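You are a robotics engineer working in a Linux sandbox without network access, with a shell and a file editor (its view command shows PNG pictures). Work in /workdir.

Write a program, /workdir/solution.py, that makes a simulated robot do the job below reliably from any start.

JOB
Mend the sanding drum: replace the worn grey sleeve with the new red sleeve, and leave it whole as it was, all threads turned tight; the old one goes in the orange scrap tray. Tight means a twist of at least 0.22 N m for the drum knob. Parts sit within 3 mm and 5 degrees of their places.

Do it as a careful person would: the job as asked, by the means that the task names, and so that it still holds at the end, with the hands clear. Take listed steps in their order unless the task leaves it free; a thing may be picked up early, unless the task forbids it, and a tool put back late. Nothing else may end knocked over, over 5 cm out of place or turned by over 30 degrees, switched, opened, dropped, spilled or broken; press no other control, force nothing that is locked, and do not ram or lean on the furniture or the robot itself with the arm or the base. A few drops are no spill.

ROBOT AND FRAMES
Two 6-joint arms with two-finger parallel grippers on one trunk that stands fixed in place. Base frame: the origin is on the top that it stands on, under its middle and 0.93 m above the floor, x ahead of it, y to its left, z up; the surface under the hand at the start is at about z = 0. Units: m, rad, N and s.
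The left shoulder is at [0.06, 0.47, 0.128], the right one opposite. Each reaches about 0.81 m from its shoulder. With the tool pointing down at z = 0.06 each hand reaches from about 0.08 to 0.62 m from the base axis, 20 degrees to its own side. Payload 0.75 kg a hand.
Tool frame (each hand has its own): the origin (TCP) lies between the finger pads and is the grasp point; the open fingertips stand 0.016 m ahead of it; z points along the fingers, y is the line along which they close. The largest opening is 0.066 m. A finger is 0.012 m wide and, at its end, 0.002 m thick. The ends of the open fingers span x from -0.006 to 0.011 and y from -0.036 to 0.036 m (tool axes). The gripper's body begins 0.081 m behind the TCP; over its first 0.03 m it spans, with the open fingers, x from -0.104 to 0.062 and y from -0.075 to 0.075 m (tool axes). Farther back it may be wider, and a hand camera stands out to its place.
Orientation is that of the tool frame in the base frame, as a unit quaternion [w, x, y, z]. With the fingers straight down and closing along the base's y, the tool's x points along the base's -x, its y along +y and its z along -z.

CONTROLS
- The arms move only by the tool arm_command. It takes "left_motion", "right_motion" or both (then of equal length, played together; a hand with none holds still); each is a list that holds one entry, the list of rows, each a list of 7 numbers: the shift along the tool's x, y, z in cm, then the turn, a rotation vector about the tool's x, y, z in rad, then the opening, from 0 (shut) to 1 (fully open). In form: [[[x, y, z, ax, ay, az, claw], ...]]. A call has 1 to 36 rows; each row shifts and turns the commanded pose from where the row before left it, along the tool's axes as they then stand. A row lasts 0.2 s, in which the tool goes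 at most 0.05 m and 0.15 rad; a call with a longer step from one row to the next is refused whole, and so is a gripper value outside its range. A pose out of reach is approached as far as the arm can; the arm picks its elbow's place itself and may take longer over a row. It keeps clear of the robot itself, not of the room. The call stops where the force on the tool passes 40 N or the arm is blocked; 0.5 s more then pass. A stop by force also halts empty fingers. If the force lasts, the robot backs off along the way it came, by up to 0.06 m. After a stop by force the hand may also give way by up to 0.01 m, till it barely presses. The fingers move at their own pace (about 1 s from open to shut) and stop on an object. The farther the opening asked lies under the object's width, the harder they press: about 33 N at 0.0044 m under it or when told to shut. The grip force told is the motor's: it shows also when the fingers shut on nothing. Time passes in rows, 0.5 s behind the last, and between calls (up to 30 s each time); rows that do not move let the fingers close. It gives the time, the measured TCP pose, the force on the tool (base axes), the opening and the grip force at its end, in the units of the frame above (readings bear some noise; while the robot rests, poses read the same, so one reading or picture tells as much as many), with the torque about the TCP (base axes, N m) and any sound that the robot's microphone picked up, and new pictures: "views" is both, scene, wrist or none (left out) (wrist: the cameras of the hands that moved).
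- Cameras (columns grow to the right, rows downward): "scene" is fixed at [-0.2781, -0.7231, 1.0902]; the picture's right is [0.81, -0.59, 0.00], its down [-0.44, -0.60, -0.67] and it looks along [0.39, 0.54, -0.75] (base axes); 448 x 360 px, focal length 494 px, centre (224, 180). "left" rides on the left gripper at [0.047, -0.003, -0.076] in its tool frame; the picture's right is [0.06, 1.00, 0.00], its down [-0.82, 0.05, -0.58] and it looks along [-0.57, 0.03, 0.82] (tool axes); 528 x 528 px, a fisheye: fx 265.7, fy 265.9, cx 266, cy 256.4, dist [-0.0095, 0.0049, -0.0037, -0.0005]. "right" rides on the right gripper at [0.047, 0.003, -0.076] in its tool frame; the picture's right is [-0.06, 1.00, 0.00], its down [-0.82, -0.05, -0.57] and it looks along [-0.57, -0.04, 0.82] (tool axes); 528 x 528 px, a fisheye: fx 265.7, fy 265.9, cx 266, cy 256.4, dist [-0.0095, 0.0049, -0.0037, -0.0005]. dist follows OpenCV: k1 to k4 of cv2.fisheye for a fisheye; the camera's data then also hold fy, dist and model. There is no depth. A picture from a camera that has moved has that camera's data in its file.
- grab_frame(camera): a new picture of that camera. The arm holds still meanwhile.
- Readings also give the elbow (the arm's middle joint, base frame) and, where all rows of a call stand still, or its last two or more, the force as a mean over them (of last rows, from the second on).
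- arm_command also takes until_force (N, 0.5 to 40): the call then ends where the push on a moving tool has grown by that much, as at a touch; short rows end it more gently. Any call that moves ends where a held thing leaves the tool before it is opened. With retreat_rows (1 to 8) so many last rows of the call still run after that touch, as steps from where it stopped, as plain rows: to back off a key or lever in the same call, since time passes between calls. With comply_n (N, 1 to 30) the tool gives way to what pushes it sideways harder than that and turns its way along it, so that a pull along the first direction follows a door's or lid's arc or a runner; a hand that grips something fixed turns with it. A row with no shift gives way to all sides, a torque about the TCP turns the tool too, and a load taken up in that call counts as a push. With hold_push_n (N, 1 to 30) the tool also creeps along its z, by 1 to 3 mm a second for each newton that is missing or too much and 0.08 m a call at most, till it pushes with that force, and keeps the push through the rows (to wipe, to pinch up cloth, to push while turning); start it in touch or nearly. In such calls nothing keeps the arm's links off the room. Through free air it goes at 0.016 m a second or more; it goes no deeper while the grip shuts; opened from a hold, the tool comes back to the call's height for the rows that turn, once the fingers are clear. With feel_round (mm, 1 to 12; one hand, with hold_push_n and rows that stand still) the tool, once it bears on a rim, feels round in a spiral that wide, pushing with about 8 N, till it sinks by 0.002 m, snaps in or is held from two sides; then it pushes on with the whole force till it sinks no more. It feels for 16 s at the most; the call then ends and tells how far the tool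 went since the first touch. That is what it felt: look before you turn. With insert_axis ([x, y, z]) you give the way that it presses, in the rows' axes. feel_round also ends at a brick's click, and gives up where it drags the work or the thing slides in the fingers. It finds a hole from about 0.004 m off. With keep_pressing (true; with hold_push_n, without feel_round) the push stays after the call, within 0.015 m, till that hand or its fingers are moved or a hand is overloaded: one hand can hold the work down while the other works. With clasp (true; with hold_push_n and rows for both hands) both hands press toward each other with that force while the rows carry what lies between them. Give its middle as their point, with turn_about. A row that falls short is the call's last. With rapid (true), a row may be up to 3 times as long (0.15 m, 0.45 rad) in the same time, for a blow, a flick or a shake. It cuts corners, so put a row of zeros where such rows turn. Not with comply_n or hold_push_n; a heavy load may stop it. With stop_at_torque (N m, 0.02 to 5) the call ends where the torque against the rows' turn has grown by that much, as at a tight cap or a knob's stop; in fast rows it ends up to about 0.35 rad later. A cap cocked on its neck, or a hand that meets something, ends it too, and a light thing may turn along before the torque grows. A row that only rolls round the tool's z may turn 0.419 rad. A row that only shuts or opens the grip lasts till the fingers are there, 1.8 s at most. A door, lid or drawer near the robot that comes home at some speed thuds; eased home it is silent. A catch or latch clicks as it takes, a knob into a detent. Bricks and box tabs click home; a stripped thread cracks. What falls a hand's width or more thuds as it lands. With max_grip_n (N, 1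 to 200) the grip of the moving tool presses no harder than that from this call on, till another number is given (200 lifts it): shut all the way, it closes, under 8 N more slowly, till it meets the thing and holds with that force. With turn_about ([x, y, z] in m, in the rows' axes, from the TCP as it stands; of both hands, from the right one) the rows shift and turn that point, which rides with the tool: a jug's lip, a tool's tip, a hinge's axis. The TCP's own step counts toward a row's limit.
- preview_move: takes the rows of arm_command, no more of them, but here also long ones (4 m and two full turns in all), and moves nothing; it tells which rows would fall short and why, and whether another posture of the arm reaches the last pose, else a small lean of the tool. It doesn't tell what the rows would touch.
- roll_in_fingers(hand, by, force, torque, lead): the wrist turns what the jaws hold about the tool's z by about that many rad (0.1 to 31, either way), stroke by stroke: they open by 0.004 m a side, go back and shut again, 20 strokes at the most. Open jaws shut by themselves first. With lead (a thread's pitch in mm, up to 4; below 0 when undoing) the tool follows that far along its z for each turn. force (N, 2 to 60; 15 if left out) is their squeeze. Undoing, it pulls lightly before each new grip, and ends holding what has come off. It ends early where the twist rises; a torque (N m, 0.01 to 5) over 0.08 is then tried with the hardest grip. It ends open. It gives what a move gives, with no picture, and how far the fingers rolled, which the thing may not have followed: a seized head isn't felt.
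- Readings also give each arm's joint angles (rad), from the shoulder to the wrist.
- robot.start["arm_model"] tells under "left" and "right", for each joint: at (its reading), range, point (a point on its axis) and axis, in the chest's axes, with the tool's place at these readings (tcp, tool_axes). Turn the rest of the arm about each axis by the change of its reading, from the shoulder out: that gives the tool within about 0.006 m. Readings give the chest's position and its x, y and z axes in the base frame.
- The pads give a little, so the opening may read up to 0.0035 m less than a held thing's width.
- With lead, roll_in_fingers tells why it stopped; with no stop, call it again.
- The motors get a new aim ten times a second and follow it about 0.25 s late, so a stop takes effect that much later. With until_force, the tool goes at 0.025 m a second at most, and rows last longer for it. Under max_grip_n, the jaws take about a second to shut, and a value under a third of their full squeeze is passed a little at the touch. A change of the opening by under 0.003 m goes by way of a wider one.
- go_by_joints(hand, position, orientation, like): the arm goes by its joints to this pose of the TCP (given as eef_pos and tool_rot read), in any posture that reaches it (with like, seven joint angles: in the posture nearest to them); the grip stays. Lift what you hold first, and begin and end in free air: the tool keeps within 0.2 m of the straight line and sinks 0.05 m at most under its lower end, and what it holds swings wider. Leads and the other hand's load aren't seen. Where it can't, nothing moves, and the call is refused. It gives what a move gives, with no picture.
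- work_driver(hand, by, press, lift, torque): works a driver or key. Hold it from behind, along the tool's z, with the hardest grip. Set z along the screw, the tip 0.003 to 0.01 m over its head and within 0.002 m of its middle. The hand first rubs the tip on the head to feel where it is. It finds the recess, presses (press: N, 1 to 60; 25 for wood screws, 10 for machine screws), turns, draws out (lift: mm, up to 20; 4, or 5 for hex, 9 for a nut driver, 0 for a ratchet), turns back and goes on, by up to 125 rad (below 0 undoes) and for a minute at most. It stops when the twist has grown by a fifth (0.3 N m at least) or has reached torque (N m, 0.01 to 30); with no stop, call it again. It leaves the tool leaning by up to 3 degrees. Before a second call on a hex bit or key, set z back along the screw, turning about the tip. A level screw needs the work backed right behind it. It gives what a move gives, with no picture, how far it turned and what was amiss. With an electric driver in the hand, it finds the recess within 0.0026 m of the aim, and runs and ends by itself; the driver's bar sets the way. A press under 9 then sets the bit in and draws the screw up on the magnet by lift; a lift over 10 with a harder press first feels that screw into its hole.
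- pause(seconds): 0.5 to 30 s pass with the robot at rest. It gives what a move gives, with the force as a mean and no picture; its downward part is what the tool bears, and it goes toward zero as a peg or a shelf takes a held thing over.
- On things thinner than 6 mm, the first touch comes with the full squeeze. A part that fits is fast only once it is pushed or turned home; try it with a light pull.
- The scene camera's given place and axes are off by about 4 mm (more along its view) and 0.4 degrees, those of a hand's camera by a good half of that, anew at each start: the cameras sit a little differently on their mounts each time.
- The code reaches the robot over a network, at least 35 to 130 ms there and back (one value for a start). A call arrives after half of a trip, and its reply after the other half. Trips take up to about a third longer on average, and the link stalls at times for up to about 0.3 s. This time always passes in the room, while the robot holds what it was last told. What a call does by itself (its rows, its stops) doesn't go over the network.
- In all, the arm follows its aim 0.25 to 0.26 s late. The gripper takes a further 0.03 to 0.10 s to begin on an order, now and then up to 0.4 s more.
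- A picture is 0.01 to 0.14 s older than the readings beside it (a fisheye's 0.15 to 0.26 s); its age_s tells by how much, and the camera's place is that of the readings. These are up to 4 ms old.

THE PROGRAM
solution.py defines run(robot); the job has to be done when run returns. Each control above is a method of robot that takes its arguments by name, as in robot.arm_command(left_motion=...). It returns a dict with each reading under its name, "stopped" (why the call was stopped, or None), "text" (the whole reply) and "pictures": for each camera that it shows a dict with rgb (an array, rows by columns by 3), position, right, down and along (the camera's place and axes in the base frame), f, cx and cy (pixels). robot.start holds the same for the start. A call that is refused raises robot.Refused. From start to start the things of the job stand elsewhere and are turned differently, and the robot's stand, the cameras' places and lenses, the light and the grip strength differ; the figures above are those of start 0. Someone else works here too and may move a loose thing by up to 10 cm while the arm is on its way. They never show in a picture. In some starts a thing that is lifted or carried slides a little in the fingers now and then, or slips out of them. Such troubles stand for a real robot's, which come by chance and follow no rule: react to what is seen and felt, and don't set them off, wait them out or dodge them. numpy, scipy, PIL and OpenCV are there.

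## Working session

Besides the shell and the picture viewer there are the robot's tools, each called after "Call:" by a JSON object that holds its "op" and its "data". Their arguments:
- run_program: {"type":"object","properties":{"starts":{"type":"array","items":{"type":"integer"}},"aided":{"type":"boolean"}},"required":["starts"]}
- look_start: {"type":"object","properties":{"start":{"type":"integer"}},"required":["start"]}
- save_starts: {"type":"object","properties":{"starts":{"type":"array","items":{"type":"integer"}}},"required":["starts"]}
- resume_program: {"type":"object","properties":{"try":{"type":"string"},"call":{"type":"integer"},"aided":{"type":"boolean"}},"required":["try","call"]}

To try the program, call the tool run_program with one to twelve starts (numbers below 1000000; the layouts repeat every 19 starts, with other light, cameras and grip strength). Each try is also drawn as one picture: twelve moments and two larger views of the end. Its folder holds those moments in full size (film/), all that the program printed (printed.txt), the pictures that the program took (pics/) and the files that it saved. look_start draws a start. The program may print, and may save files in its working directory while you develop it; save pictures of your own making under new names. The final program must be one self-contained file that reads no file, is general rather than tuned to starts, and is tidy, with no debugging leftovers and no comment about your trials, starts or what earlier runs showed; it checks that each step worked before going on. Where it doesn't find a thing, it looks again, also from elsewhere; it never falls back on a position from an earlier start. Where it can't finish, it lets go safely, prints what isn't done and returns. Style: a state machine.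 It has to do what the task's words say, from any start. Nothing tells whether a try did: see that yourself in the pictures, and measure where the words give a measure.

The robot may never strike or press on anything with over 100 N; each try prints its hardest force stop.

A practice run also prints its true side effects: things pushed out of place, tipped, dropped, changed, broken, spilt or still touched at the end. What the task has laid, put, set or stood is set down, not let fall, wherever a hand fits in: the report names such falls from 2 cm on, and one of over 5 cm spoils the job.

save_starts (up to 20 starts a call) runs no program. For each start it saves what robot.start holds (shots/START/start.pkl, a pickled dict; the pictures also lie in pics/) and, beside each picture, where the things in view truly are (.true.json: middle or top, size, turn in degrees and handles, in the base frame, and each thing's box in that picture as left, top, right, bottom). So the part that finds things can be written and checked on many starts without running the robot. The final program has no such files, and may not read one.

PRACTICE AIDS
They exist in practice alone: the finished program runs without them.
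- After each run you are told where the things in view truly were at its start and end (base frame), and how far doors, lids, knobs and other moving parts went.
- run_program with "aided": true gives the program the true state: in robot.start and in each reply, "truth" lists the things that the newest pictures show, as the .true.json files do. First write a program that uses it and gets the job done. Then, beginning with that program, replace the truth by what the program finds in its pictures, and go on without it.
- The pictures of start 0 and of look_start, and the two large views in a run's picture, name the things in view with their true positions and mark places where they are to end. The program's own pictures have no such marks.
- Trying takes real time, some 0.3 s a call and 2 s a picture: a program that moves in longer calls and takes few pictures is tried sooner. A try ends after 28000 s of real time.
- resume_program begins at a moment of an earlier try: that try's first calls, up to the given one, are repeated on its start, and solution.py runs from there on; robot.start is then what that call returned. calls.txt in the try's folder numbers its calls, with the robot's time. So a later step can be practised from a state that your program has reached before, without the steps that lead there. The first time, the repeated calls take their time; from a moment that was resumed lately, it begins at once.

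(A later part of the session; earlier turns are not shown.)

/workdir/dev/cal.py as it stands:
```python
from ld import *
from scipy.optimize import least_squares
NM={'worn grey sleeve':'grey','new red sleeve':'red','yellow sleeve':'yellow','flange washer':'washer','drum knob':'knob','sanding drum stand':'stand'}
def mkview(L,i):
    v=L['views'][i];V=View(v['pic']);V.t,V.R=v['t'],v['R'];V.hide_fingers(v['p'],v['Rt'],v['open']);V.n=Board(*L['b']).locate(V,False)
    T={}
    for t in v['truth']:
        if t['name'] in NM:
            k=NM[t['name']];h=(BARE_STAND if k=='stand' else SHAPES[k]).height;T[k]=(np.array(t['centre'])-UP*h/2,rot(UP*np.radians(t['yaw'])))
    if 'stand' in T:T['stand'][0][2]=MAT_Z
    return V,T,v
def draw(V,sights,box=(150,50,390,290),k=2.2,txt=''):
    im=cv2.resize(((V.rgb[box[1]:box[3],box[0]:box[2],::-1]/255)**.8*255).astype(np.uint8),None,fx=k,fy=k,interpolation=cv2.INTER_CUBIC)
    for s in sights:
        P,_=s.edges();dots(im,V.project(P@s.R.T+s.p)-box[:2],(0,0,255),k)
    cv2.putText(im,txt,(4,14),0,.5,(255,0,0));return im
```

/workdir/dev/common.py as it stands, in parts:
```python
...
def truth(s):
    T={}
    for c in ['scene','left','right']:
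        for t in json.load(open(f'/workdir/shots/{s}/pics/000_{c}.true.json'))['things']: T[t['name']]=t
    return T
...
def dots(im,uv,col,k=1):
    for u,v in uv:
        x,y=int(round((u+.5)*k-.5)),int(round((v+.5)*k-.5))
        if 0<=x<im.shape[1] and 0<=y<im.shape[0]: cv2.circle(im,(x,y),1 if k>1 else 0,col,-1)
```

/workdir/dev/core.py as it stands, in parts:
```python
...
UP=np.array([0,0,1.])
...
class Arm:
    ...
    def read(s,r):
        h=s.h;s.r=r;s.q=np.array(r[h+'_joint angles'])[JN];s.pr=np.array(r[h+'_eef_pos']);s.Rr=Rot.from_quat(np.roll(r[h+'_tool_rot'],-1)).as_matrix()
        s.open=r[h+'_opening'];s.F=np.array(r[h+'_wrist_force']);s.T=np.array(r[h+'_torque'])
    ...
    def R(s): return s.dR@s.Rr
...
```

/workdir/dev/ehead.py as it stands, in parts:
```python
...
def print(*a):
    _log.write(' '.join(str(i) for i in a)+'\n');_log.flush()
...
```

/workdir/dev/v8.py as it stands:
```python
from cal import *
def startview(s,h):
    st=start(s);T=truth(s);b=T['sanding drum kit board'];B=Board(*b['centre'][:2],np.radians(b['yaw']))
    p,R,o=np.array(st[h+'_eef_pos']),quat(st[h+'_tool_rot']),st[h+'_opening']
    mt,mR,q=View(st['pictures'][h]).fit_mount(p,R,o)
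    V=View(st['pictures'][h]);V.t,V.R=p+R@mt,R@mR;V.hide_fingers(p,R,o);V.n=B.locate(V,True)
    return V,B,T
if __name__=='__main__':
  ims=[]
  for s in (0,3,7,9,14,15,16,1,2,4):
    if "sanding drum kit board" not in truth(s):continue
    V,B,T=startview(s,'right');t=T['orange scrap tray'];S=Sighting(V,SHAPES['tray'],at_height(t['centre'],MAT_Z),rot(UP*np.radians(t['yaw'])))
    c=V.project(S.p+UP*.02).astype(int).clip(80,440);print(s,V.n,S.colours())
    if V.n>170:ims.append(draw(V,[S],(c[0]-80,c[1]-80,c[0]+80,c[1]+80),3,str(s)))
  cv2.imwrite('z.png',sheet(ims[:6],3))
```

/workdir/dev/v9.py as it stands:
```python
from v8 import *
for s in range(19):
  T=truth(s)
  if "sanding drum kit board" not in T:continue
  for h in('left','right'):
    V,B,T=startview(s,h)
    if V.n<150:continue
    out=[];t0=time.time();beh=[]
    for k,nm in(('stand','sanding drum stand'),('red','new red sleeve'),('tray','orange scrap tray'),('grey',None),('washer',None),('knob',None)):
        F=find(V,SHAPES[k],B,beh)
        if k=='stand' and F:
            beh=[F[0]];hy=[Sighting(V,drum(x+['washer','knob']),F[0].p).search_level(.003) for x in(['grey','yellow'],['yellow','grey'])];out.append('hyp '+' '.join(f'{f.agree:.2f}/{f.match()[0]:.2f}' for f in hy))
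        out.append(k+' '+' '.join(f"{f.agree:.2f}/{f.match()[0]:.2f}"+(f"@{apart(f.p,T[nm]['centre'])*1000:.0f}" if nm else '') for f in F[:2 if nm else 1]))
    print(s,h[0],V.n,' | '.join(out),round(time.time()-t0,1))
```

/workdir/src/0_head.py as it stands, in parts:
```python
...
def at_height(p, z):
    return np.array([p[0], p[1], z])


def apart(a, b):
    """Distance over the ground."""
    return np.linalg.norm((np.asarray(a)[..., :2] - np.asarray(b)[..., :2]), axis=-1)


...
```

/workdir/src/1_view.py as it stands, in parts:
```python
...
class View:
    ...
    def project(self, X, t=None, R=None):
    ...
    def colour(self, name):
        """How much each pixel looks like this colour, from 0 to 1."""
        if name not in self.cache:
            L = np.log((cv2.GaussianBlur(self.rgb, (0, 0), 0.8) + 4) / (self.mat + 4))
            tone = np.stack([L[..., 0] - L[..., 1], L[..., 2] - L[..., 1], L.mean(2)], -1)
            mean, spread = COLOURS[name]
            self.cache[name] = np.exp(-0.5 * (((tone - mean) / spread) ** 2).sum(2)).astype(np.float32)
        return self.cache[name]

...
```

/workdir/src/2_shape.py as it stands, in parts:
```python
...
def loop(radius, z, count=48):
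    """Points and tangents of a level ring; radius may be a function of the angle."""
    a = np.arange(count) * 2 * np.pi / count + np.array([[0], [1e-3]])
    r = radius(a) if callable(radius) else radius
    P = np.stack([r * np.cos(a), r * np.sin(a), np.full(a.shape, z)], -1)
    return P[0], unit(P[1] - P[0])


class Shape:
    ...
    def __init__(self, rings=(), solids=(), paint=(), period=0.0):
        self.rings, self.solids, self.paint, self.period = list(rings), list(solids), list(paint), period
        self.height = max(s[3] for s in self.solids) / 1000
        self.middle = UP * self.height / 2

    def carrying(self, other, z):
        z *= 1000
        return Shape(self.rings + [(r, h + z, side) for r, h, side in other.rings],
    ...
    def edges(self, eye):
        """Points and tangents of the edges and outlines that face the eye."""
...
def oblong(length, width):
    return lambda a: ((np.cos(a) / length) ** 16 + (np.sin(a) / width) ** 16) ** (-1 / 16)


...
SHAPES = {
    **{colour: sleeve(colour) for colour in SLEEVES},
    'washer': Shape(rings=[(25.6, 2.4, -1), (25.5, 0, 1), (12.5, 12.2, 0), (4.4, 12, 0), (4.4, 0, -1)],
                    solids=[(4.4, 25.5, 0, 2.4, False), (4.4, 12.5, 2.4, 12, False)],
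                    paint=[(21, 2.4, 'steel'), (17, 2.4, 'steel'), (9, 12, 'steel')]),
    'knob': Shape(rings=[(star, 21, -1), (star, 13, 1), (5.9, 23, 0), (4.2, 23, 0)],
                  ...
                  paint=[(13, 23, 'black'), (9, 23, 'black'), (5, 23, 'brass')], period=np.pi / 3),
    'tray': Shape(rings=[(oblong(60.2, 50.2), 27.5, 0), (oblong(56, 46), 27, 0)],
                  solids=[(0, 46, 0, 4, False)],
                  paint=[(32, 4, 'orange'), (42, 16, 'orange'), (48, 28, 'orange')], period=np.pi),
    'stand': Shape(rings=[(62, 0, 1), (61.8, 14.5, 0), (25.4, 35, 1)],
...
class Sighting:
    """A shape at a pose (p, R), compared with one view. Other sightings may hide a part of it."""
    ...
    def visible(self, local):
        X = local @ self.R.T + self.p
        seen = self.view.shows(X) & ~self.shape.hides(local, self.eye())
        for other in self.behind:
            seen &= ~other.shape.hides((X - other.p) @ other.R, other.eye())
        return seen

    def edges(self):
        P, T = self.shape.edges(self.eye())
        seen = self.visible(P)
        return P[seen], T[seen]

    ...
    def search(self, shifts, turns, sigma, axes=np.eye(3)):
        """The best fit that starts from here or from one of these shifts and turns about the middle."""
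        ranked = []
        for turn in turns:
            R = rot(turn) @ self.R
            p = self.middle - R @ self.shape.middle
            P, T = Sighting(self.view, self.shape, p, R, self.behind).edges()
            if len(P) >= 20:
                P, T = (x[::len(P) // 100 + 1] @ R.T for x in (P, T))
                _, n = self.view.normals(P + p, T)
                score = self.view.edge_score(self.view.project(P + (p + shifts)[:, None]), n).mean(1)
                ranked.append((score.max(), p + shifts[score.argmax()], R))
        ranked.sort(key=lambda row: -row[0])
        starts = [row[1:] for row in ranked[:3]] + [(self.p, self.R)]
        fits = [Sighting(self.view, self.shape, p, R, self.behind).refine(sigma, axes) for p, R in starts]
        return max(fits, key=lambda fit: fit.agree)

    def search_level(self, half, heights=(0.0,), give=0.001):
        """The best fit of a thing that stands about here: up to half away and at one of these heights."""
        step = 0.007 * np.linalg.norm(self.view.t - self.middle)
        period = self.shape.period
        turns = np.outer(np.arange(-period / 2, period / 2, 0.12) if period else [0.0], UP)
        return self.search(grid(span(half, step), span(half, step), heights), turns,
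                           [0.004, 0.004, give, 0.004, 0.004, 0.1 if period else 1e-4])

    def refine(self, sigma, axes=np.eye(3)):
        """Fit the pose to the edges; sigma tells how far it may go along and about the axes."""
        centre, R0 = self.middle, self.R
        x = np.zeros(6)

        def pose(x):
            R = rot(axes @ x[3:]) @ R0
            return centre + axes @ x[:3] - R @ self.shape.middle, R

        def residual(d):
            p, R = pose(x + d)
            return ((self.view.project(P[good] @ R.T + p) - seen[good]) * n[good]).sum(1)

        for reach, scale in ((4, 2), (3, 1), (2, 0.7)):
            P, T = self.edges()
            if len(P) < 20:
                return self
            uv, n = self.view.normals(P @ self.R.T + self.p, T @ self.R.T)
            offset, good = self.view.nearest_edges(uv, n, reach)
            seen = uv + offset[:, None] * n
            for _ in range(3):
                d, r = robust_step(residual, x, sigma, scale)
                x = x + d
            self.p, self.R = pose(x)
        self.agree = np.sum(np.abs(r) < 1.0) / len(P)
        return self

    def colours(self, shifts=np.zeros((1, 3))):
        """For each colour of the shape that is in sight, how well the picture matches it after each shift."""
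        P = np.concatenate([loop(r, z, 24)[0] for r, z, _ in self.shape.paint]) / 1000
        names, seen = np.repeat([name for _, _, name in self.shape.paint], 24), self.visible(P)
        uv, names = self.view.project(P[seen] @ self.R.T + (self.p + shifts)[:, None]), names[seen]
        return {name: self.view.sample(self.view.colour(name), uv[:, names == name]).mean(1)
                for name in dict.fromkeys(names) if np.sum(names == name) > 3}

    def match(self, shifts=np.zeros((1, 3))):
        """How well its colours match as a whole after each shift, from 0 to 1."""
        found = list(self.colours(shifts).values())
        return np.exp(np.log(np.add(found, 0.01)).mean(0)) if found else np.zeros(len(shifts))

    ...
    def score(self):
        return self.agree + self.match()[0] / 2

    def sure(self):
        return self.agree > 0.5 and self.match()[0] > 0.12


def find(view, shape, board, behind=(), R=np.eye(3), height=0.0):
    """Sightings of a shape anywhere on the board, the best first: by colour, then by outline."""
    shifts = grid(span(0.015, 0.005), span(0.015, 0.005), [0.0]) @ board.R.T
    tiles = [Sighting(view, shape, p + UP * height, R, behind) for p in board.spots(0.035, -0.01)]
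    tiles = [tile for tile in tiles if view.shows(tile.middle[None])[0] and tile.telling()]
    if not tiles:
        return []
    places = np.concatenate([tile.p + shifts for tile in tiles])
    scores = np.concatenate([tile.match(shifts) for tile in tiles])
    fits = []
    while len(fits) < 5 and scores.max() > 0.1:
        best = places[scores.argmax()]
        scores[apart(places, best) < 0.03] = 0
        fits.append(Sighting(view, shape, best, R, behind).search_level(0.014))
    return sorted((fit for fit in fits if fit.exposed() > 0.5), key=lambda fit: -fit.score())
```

```bash
cd /workdir && python - <<'E'
s=open('src/2_shape.py').read()
s=s.replace('''                  paint=[(32, 4, 'orange'), (42, 16, 'orange'), (48, 28, 'orange')], period=np.pi),''','''                  paint=[(35, 4, 'orange'), (oblong(56, 46), 27, 'orange'), (oblong(66, 56), 27, 'not orange'),
                         (oblong(66, 56), 0, 'not orange')], period=np.pi),''')
s=s.replace('''            P, T = Sighting(self.view, self.shape, p, R, self.behind).edges()
            if len(P) >= 20:''','''            turned = Sighting(self.view, self.shape, p, R, self.behind)
            P, T = turned.edges()
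            if len(P) >= 20:''')
s=s.replace('''n).mean(1)
                ranked.append''','''n).mean(1)
                score += turned.match(shifts)
                ranked.append''')
s=s.replace("return max(fits, key=lambda fit: fit.agree)","return max(fits, key=Sighting.score)")
s=s.replace("return self.agree + self.match()[0] / 2","return self.agree + self.match()[0]")
s=s.replace('''        return self.agree > 0.5 and self.match()[0] > 0.12
''','''        telling = self.colours().get(self.shape.paint[0][2], [1.0])[0]
        return self.agree > 0.5 and self.match()[0] > 0.15 and telling > 0.2
''')
s=s.replace('''        self.middle = UP * self.height / 2
''','''        self.middle = UP * self.height / 2
        self.dots = np.array([loop(r, z, 24)[0] / 1000 for r, z, _ in self.paint]).reshape(-1, 3)
        self.tints = np.repeat([name for _, _, name in self.paint], 24)
''')
s=s.replace('''        P = np.concatenate([loop(r, z, 24)[0] for r, z, _ in self.shape.paint]) / 1000
        names, seen = np.repeat([name for _, _, name in self.shape.paint], 24), self.visible(P)
        uv, names = self.view.project(P[seen] @ self.R.T + (self.p + shifts)[:, None]), names[seen]
''','''        seen = self.visible(self.shape.dots)
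        uv = self.view.project(self.shape.dots[seen] @ self.R.T + (self.p + shifts)[:, None])
        names = self.shape.tints[seen]
''')
s=s.replace(".search_level(0.014))",".search_level(0.016))")
open('src/2_shape.py','w').write(s)
s=open('src/1_view.py').read()
s=s.replace('''        if name not in self.cache:
            L = np.log((cv2''','''        if name.startswith('not '):
            return (self.colour(name[4:]) < 0.1).astype(np.float32)
        if name not in self.cache:
            L = np.log((cv2''')
open('src/1_view.py','w').write(s)
E
cd dev && sed -i "s/,('grey',None),('washer',None),('knob',None)//" v9.py && python v9.py
```

```text
0 l 179 hyp 0.83/0.62 0.83/0.15 | stand 0.82/0.85@2 0.61/0.68@16 | red 0.75/0.57@2 0.45/0.35@10 | tray 0.83/0.73@2 0.82/0.64@13 4.3
0 r 179 hyp 0.79/0.64 0.77/0.14 | stand 0.88/0.66@1 0.57/0.54@16 | red  | tray 0.60/0.73@2 0.61/0.71@12 3.6
2 l 242 hyp 0.86/0.74 0.86/0.10 | stand 0.88/0.90@1 0.55/0.90@6 | red 0.68/0.47@1 | tray 0.71/0.64@21 0.69/0.63@1 2.8
2 r 259 hyp 0.84/0.67 0.84/0.12 | stand 0.88/0.76@1 0.58/0.54@18 | red 0.83/0.64@2 0.48/0.45@9 | tray 0.83/0.76@2 0.74/0.67@8 3.0
3 r 206 hyp 0.85/0.54 0.84/0.14 | stand 0.74/0.63@1 0.57/0.53@14 | red 0.85/0.59@2 0.42/0.47@4 | tray 0.83/0.69@1 0.68/0.72@15 3.0
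4 l 238 hyp 0.87/0.68 0.87/0.10 | stand 0.83/0.87@1 0.57/0.78@9 | red 0.76/0.64@1 0.42/0.27@10 | tray 0.81/0.66@19 0.81/0.66@19 3.1
4 r 260 hyp 0.85/0.68 0.85/0.13 | stand 0.82/0.80@1 0.51/0.80@4 | red 0.76/0.62@2 0.43/0.32@15 | tray 0.72/0.74@6 0.74/0.68@5 3.3
5 r 200 hyp 0.73/0.62 0.73/0.13 | stand 0.78/0.69@1 0.60/0.64@9 | red 0.89/0.60@5 0.81/0.60@3 | tray 0.81/0.73@3 0.74/0.75@5 2.7
6 l 165 hyp 0.57/0.49 0.57/0.49 | stand 0.29/0.47@26 0.38/0.27@81 | red 0.86/0.63@2 0.51/0.57@4 | tray 0.38/0.15@423 0.33/0.14@427 2.1
6 r 287 hyp 0.87/0.62 0.87/0.14 | stand 0.90/0.64@2 0.55/0.52@17 | red  | tray 0.97/0.76@2 0.97/0.75@2 2.7
7 l 253 hyp 0.78/0.64 0.78/0.16 | stand 0.87/0.87@2 0.66/0.68@16 | red 0.56/0.27@1 | tray 0.88/0.67@2 0.86/0.67@2 2.7
7 r 259 hyp 0.89/0.65 0.89/0.16 | stand 0.90/0.72@0 0.52/0.60@16 | red 0.77/0.57@3 0.45/0.37@12 | tray 0.86/0.70@3 0.73/0.66@6 3.5
9 l 200 hyp 0.78/0.66 0.78/0.14 | stand 0.85/0.86@2 0.64/0.66@16 | red 0.80/0.41@0 | tray 0.88/0.61@2 0.81/0.64@4 3.5
9 r 208 hyp 0.81/0.60 0.81/0.15 | stand 0.92/0.63@1 0.51/0.56@10 | red  | tray 0.74/0.66@3 0.67/0.70@9 3.4
10 l 280 hyp 0.91/0.61 0.91/0.15 | stand 0.92/0.76@2 0.65/0.59@16 | red 0.78/0.63@2 0.43/0.21@12 | tray 0.84/0.67@3 0.82/0.65@5 4.7
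10 r 227 hyp 0.86/0.61 0.86/0.13 | stand 0.88/0.70@1 0.59/0.57@14 | red 0.78/0.59@3 0.51/0.38@8 | tray 0.76/0.76@2 0.78/0.72@3 4.8
11 l 257 hyp 0.81/0.61 0.81/0.14 | stand 0.83/0.82@2 0.58/0.65@18 | red 0.73/0.45@3 0.51/0.05@312 | tray 0.73/0.64@19 0.62/0.71@0 4.7
11 r 209 hyp 0.85/0.61 0.85/0.13 | stand 0.83/0.62@1 0.61/0.51@17 | red  | tray 0.84/0.71@14 0.78/0.71@2 6.0
13 l 248 hyp 0.83/0.70 0.83/0.11 | stand 0.87/0.86@1 0.40/0.72@14 | red  | tray 0.57/0.84@4 0.60/0.77@3 6.2
13 r 227 hyp 0.85/0.61 0.85/0.12 | stand 0.87/0.67@2 0.47/0.54@16 | red 0.78/0.58@2 0.41/0.34@10 | tray 0.73/0.70@3 0.66/0.61@10 6.6
14 l 215 hyp 0.85/0.65 0.87/0.15 | stand 0.86/0.73@0 0.65/0.65@15 | red 0.77/0.54@2 | tray 0.30/0.33@52 4.6
14 r 183 hyp 0.86/0.64 0.86/0.14 | stand 0.77/0.63@1 0.55/0.54@16 | red  | tray 0.63/0.73@1 0.69/0.67@22 4.3
15 l 274 hyp 0.73/0.56 0.71/0.18 | stand 0.66/0.83@3 0.53/0.71@16 | red 0.69/0.58@1 0.34/0.31@9 | tray 0.63/0.75@1 0.67/0.69@24 5.2
15 r 221 hyp 0.87/0.67 0.88/0.15 | stand 0.92/0.68@0 0.84/0.66@2 | red 0.81/0.65@2 0.64/0.59@4 | tray 0.77/0.80@2 0.69/0.72@13 5.8
16 l 233 hyp 0.78/0.64 0.78/0.11 | stand 0.79/0.89@2 0.47/0.76@9 | red 0.62/0.21@2 | tray 0.75/0.63@20 0.75/0.62@20 5.0
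16 r 225 hyp 0.80/0.66 0.80/0.07 | stand 0.88/0.87@1 0.43/0.85@7 | red 0.72/0.60@2 0.43/0.27@12 | tray 0.82/0.71@2 0.75/0.73@2 5.2
17 l 205 hyp 0.75/0.62 0.75/0.13 | stand 0.79/0.86@2 0.54/0.69@16 | red 0.72/0.50@1 | tray 0.86/0.72@2 0.85/0.72@2 4.0
17 r 223 hyp 0.85/0.63 0.85/0.15 | stand 0.83/0.67@1 0.59/0.56@16 | red 0.82/0.57@3 0.47/0.50@7 | tray 0.76/0.77@4 0.56/0.75@11 5.2
18 l 222 hyp 0.82/0.65 0.82/0.16 | stand 0.84/0.74@1 0.79/0.64@14 | red 0.65/0.51@2 | tray 0.77/0.67@2 0.80/0.57@16 4.1
18 r 229 hyp 0.80/0.65 0.80/0.14 | stand 0.83/0.67@2 0.47/0.55@8 | red 0.80/0.70@4 0.50/0.38@14 | tray 0.90/0.72@2 0.90/0.72@2 5.3
```

```bash
cd /workdir && python - <<'E'
s=open('src/2_shape.py').read()
s=s.replace('''rings=[(oblong(60.2, 50.2), 27.5, 0), (oblong(56, 46), 27, 0)],
                  solids=[(0, 46, 0, 4, False)],''','''rings=[(oblong(60.2, 50.2), 27.5, 0), (oblong(56, 46), 27, -1), (oblong(57, 47), 0, 1),
                         (oblong(53, 43), 4, -1)],
                  solids=[(0, 46, 0, 4, False)],''')
open('src/2_shape.py','w').write(s)
E
cd dev && cat > v10.py <<'E'
from v8 import *
ims=[]
for s in range(19):
  T=truth(s)
  if "sanding drum kit board" not in T:continue
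  for h in('left','right'):
    V,B,T=startview(s,h)
    if V.n<150:continue
    t=T['orange scrap tray'];beh=[Sighting(V,SHAPES['stand'],at_height(T['sanding drum stand']['centre'],MAT_Z))]
    F=find(V,SHAPES['tray'],B,beh)
    print(s,h[0],round(apart(V.t,t['centre']),2),' '.join(f"{f.agree:.2f}/{f.match()[0]:.2f}@{apart(f.p,t['centre'])*1000:.0f}" for f in F[:3]))
    if h=='left' and s in(2,4,11,16,7,9):
        S=Sighting(V,SHAPES['tray'],at_height(t['centre'],MAT_Z),rot(UP*np.radians(t['yaw'])),beh);c=V.project(S.p+UP*.02).astype(int).clip(60,460);ims.append(draw(V,[S],(c[0]-60,c[1]-60,c[0]+60,c[1]+60),4,str(s)))
cv2.imwrite('z.png',sheet(ims[:6],3))
E
python v10.py
```

```text
0 l 0.31 0.77/0.74@3 0.74/0.74@3 0.56/0.68@9
0 r 0.07 0.64/0.78@4 0.63/0.76@4 0.57/0.72@12
2 l 0.34 0.76/0.63@3 0.65/0.61@2 0.55/0.59@28
2 r 0.1 0.67/0.75@3 0.70/0.62@8 0.60/0.66@18
3 r 0.03 0.59/0.73@13 0.56/0.74@2 0.51/0.65@26
4 l 0.34 0.68/0.68@4 0.66/0.67@5 0.64/0.62@10
4 r 0.11 0.69/0.73@6 0.60/0.69@3 0.55/0.68@16
5 r 0.08 0.78/0.61@16 0.58/0.74@6 0.60/0.64@12
6 l 0.75 0.43/0.14@486 0.32/0.17@425
6 r 0.05 0.75/0.73@2 0.73/0.74@2 0.78/0.68@1
7 l 0.27 0.73/0.65@3 0.62/0.66@2 0.68/0.56@13
7 r 0.09 0.63/0.76@12 0.59/0.77@3 0.61/0.63@6
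9 l 0.27 0.64/0.67@3 0.62/0.68@2 0.60/0.59@9
9 r 0.01 0.60/0.71@9 0.58/0.70@9 0.53/0.61@36
10 l 0.27 0.72/0.66@4 0.67/0.68@3 0.64/0.62@25
10 r 0.1 0.77/0.79@2 0.77/0.79@2 0.63/0.71@7
11 l 0.32 0.66/0.76@2 0.65/0.72@10 0.54/0.68@25
11 r 0.08 0.64/0.79@2 0.63/0.72@15 0.60/0.74@14
13 l 0.15 0.72/0.85@2 0.77/0.74@4 0.54/0.73@21
13 r 0.13 0.75/0.68@2 0.49/0.60@9 0.54/0.55@24
14 l 0.32 0.18/0.39@76
14 r 0.09 0.59/0.76@4 0.57/0.75@2 0.52/0.71@22
15 l 0.28 0.62/0.77@2 0.61/0.76@2 0.53/0.69@24
15 r 0.09 0.64/0.77@2 0.60/0.72@13 0.52/0.69@18
16 l 0.33 0.63/0.67@4 0.64/0.65@4 0.52/0.61@12
16 r 0.13 0.71/0.68@1 0.62/0.71@4 0.52/0.64@24
17 l 0.31 0.75/0.69@2 0.73/0.70@2 0.54/0.60@29
17 r 0.05 0.54/0.79@3 0.58/0.73@14 0.56/0.68@12
18 l 0.33 0.67/0.64@3 0.65/0.66@3 0.62/0.65@2
18 r 0.07 0.72/0.72@3 0.72/0.68@2 0.53/0.72@7
```

View /workdir/dev/z.png

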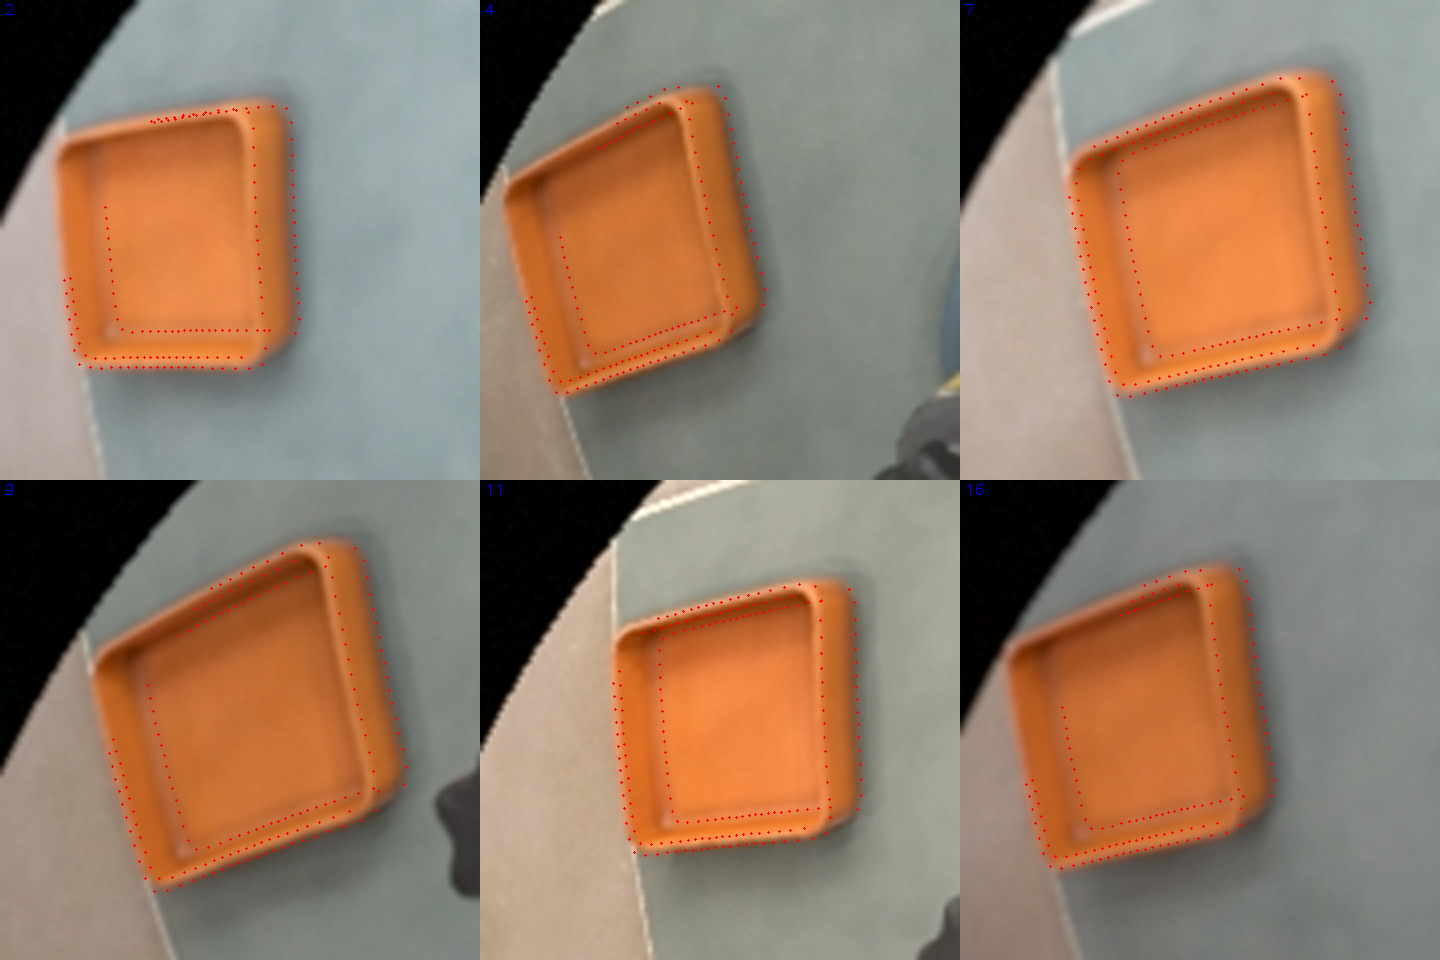

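```bash
cd /workdir && python - <<'E'
s=open('src/2_shape.py').read()
s=s.replace('''rings=[(oblong(60.2, 50.2), 27.5, 0), (oblong(56, 46), 27, -1), (oblong(57, 47), 0, 1),
                         (oblong(53, 43), 4, -1)],''','''rings=[(oblong(60, 50), 27, 0), (oblong(58, 48), 2, 1)],''')
s=s.replace('''paint=[(35, 4, 'orange'), (oblong(56, 46), 27, 'orange'), (oblong(66, 56), 27, 'not orange'),
                         (oblong(66, 56), 0, 'not orange')], period=np.pi),''','''paint=[(oblong(57, 47), 27, 'orange'), (oblong(54, 44), 2, 'orange'),
                         (oblong(64, 54), 27, 'not orange'), (oblong(63, 53), 0, 'not orange')], period=np.pi),''')
s=s.replace("        self.agree = np.sum(np.abs(r) < 1.0) / len(P)\n","        self.agree = np.sum(np.abs(r) < 1.0) / len(P)\n")
open('src/2_shape.py','w').write(s)
E
cd dev; python v10.py
```

```text
0 l 0.31 0.98/0.65@2 0.97/0.65@2 0.74/0.43@21
0 r 0.07 0.93/0.71@2 0.83/0.67@13 0.62/0.59@15
2 l 0.34 0.90/0.66@2 0.82/0.55@11 0.75/0.46@24
2 r 0.1 0.77/0.64@1 0.66/0.60@16 0.65/0.58@25
3 r 0.03 0.94/0.60@1 0.86/0.49@21 0.60/0.59@15
4 l 0.34 0.91/0.60@3 0.83/0.43@25 0.65/0.54@27
4 r 0.11 0.72/0.64@9 0.66/0.68@3 0.52/0.55@39
5 r 0.08 0.93/0.73@1 0.77/0.52@7 0.68/0.52@12
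6 l 0.75 0.51/0.12@498 0.44/0.14@408 0.43/0.15@453
6 r 0.05 0.81/0.64@1 0.89/0.55@15 0.77/0.65@9
7 l 0.27 0.83/0.70@2 0.83/0.65@8 0.51/0.50@33
7 r 0.09 0.94/0.71@3 0.94/0.71@3 0.74/0.56@13
9 l 0.27 0.96/0.59@2 0.79/0.45@33 0.54/0.47@31
9 r 0.01 0.88/0.61@8 0.89/0.49@14 0.62/0.45@85
10 l 0.27 0.98/0.69@3 0.97/0.69@3 0.52/0.51@34
10 r 0.1 0.97/0.75@3 0.59/0.60@21 0.37/0.58@33
11 l 0.32 0.86/0.62@2 0.79/0.55@15 0.48/0.48@28
11 r 0.08 0.84/0.71@0 0.69/0.61@18 0.40/0.53@56
13 l 0.15 0.64/0.80@0 0.69/0.59@12 0.51/0.54@42
13 r 0.13 0.94/0.80@1 0.91/0.80@1 0.90/0.58@11
14 l 0.32 0.31/0.57@53 0.40/0.38@53 0.33/0.33@54
14 r 0.09 0.86/0.73@1 0.71/0.63@12 0.70/0.59@18
15 l 0.28 0.96/0.65@3 0.80/0.56@10 0.69/0.55@22
15 r 0.09 0.91/0.68@2 0.84/0.62@11 0.70/0.59@25
16 l 0.33 0.88/0.64@1 0.75/0.58@12 0.69/0.46@27
16 r 0.13 0.76/0.65@2 0.65/0.64@13 0.50/0.59@20
17 l 0.31 0.89/0.59@3 0.80/0.61@2 0.55/0.51@35
17 r 0.05 0.94/0.69@2 0.93/0.70@2 0.53/0.54@36
18 l 0.33 0.97/0.69@3 0.72/0.48@9 0.57/0.56@36
18 r 0.07 0.78/0.57@1 0.68/0.53@25 0.47/0.55@29
```

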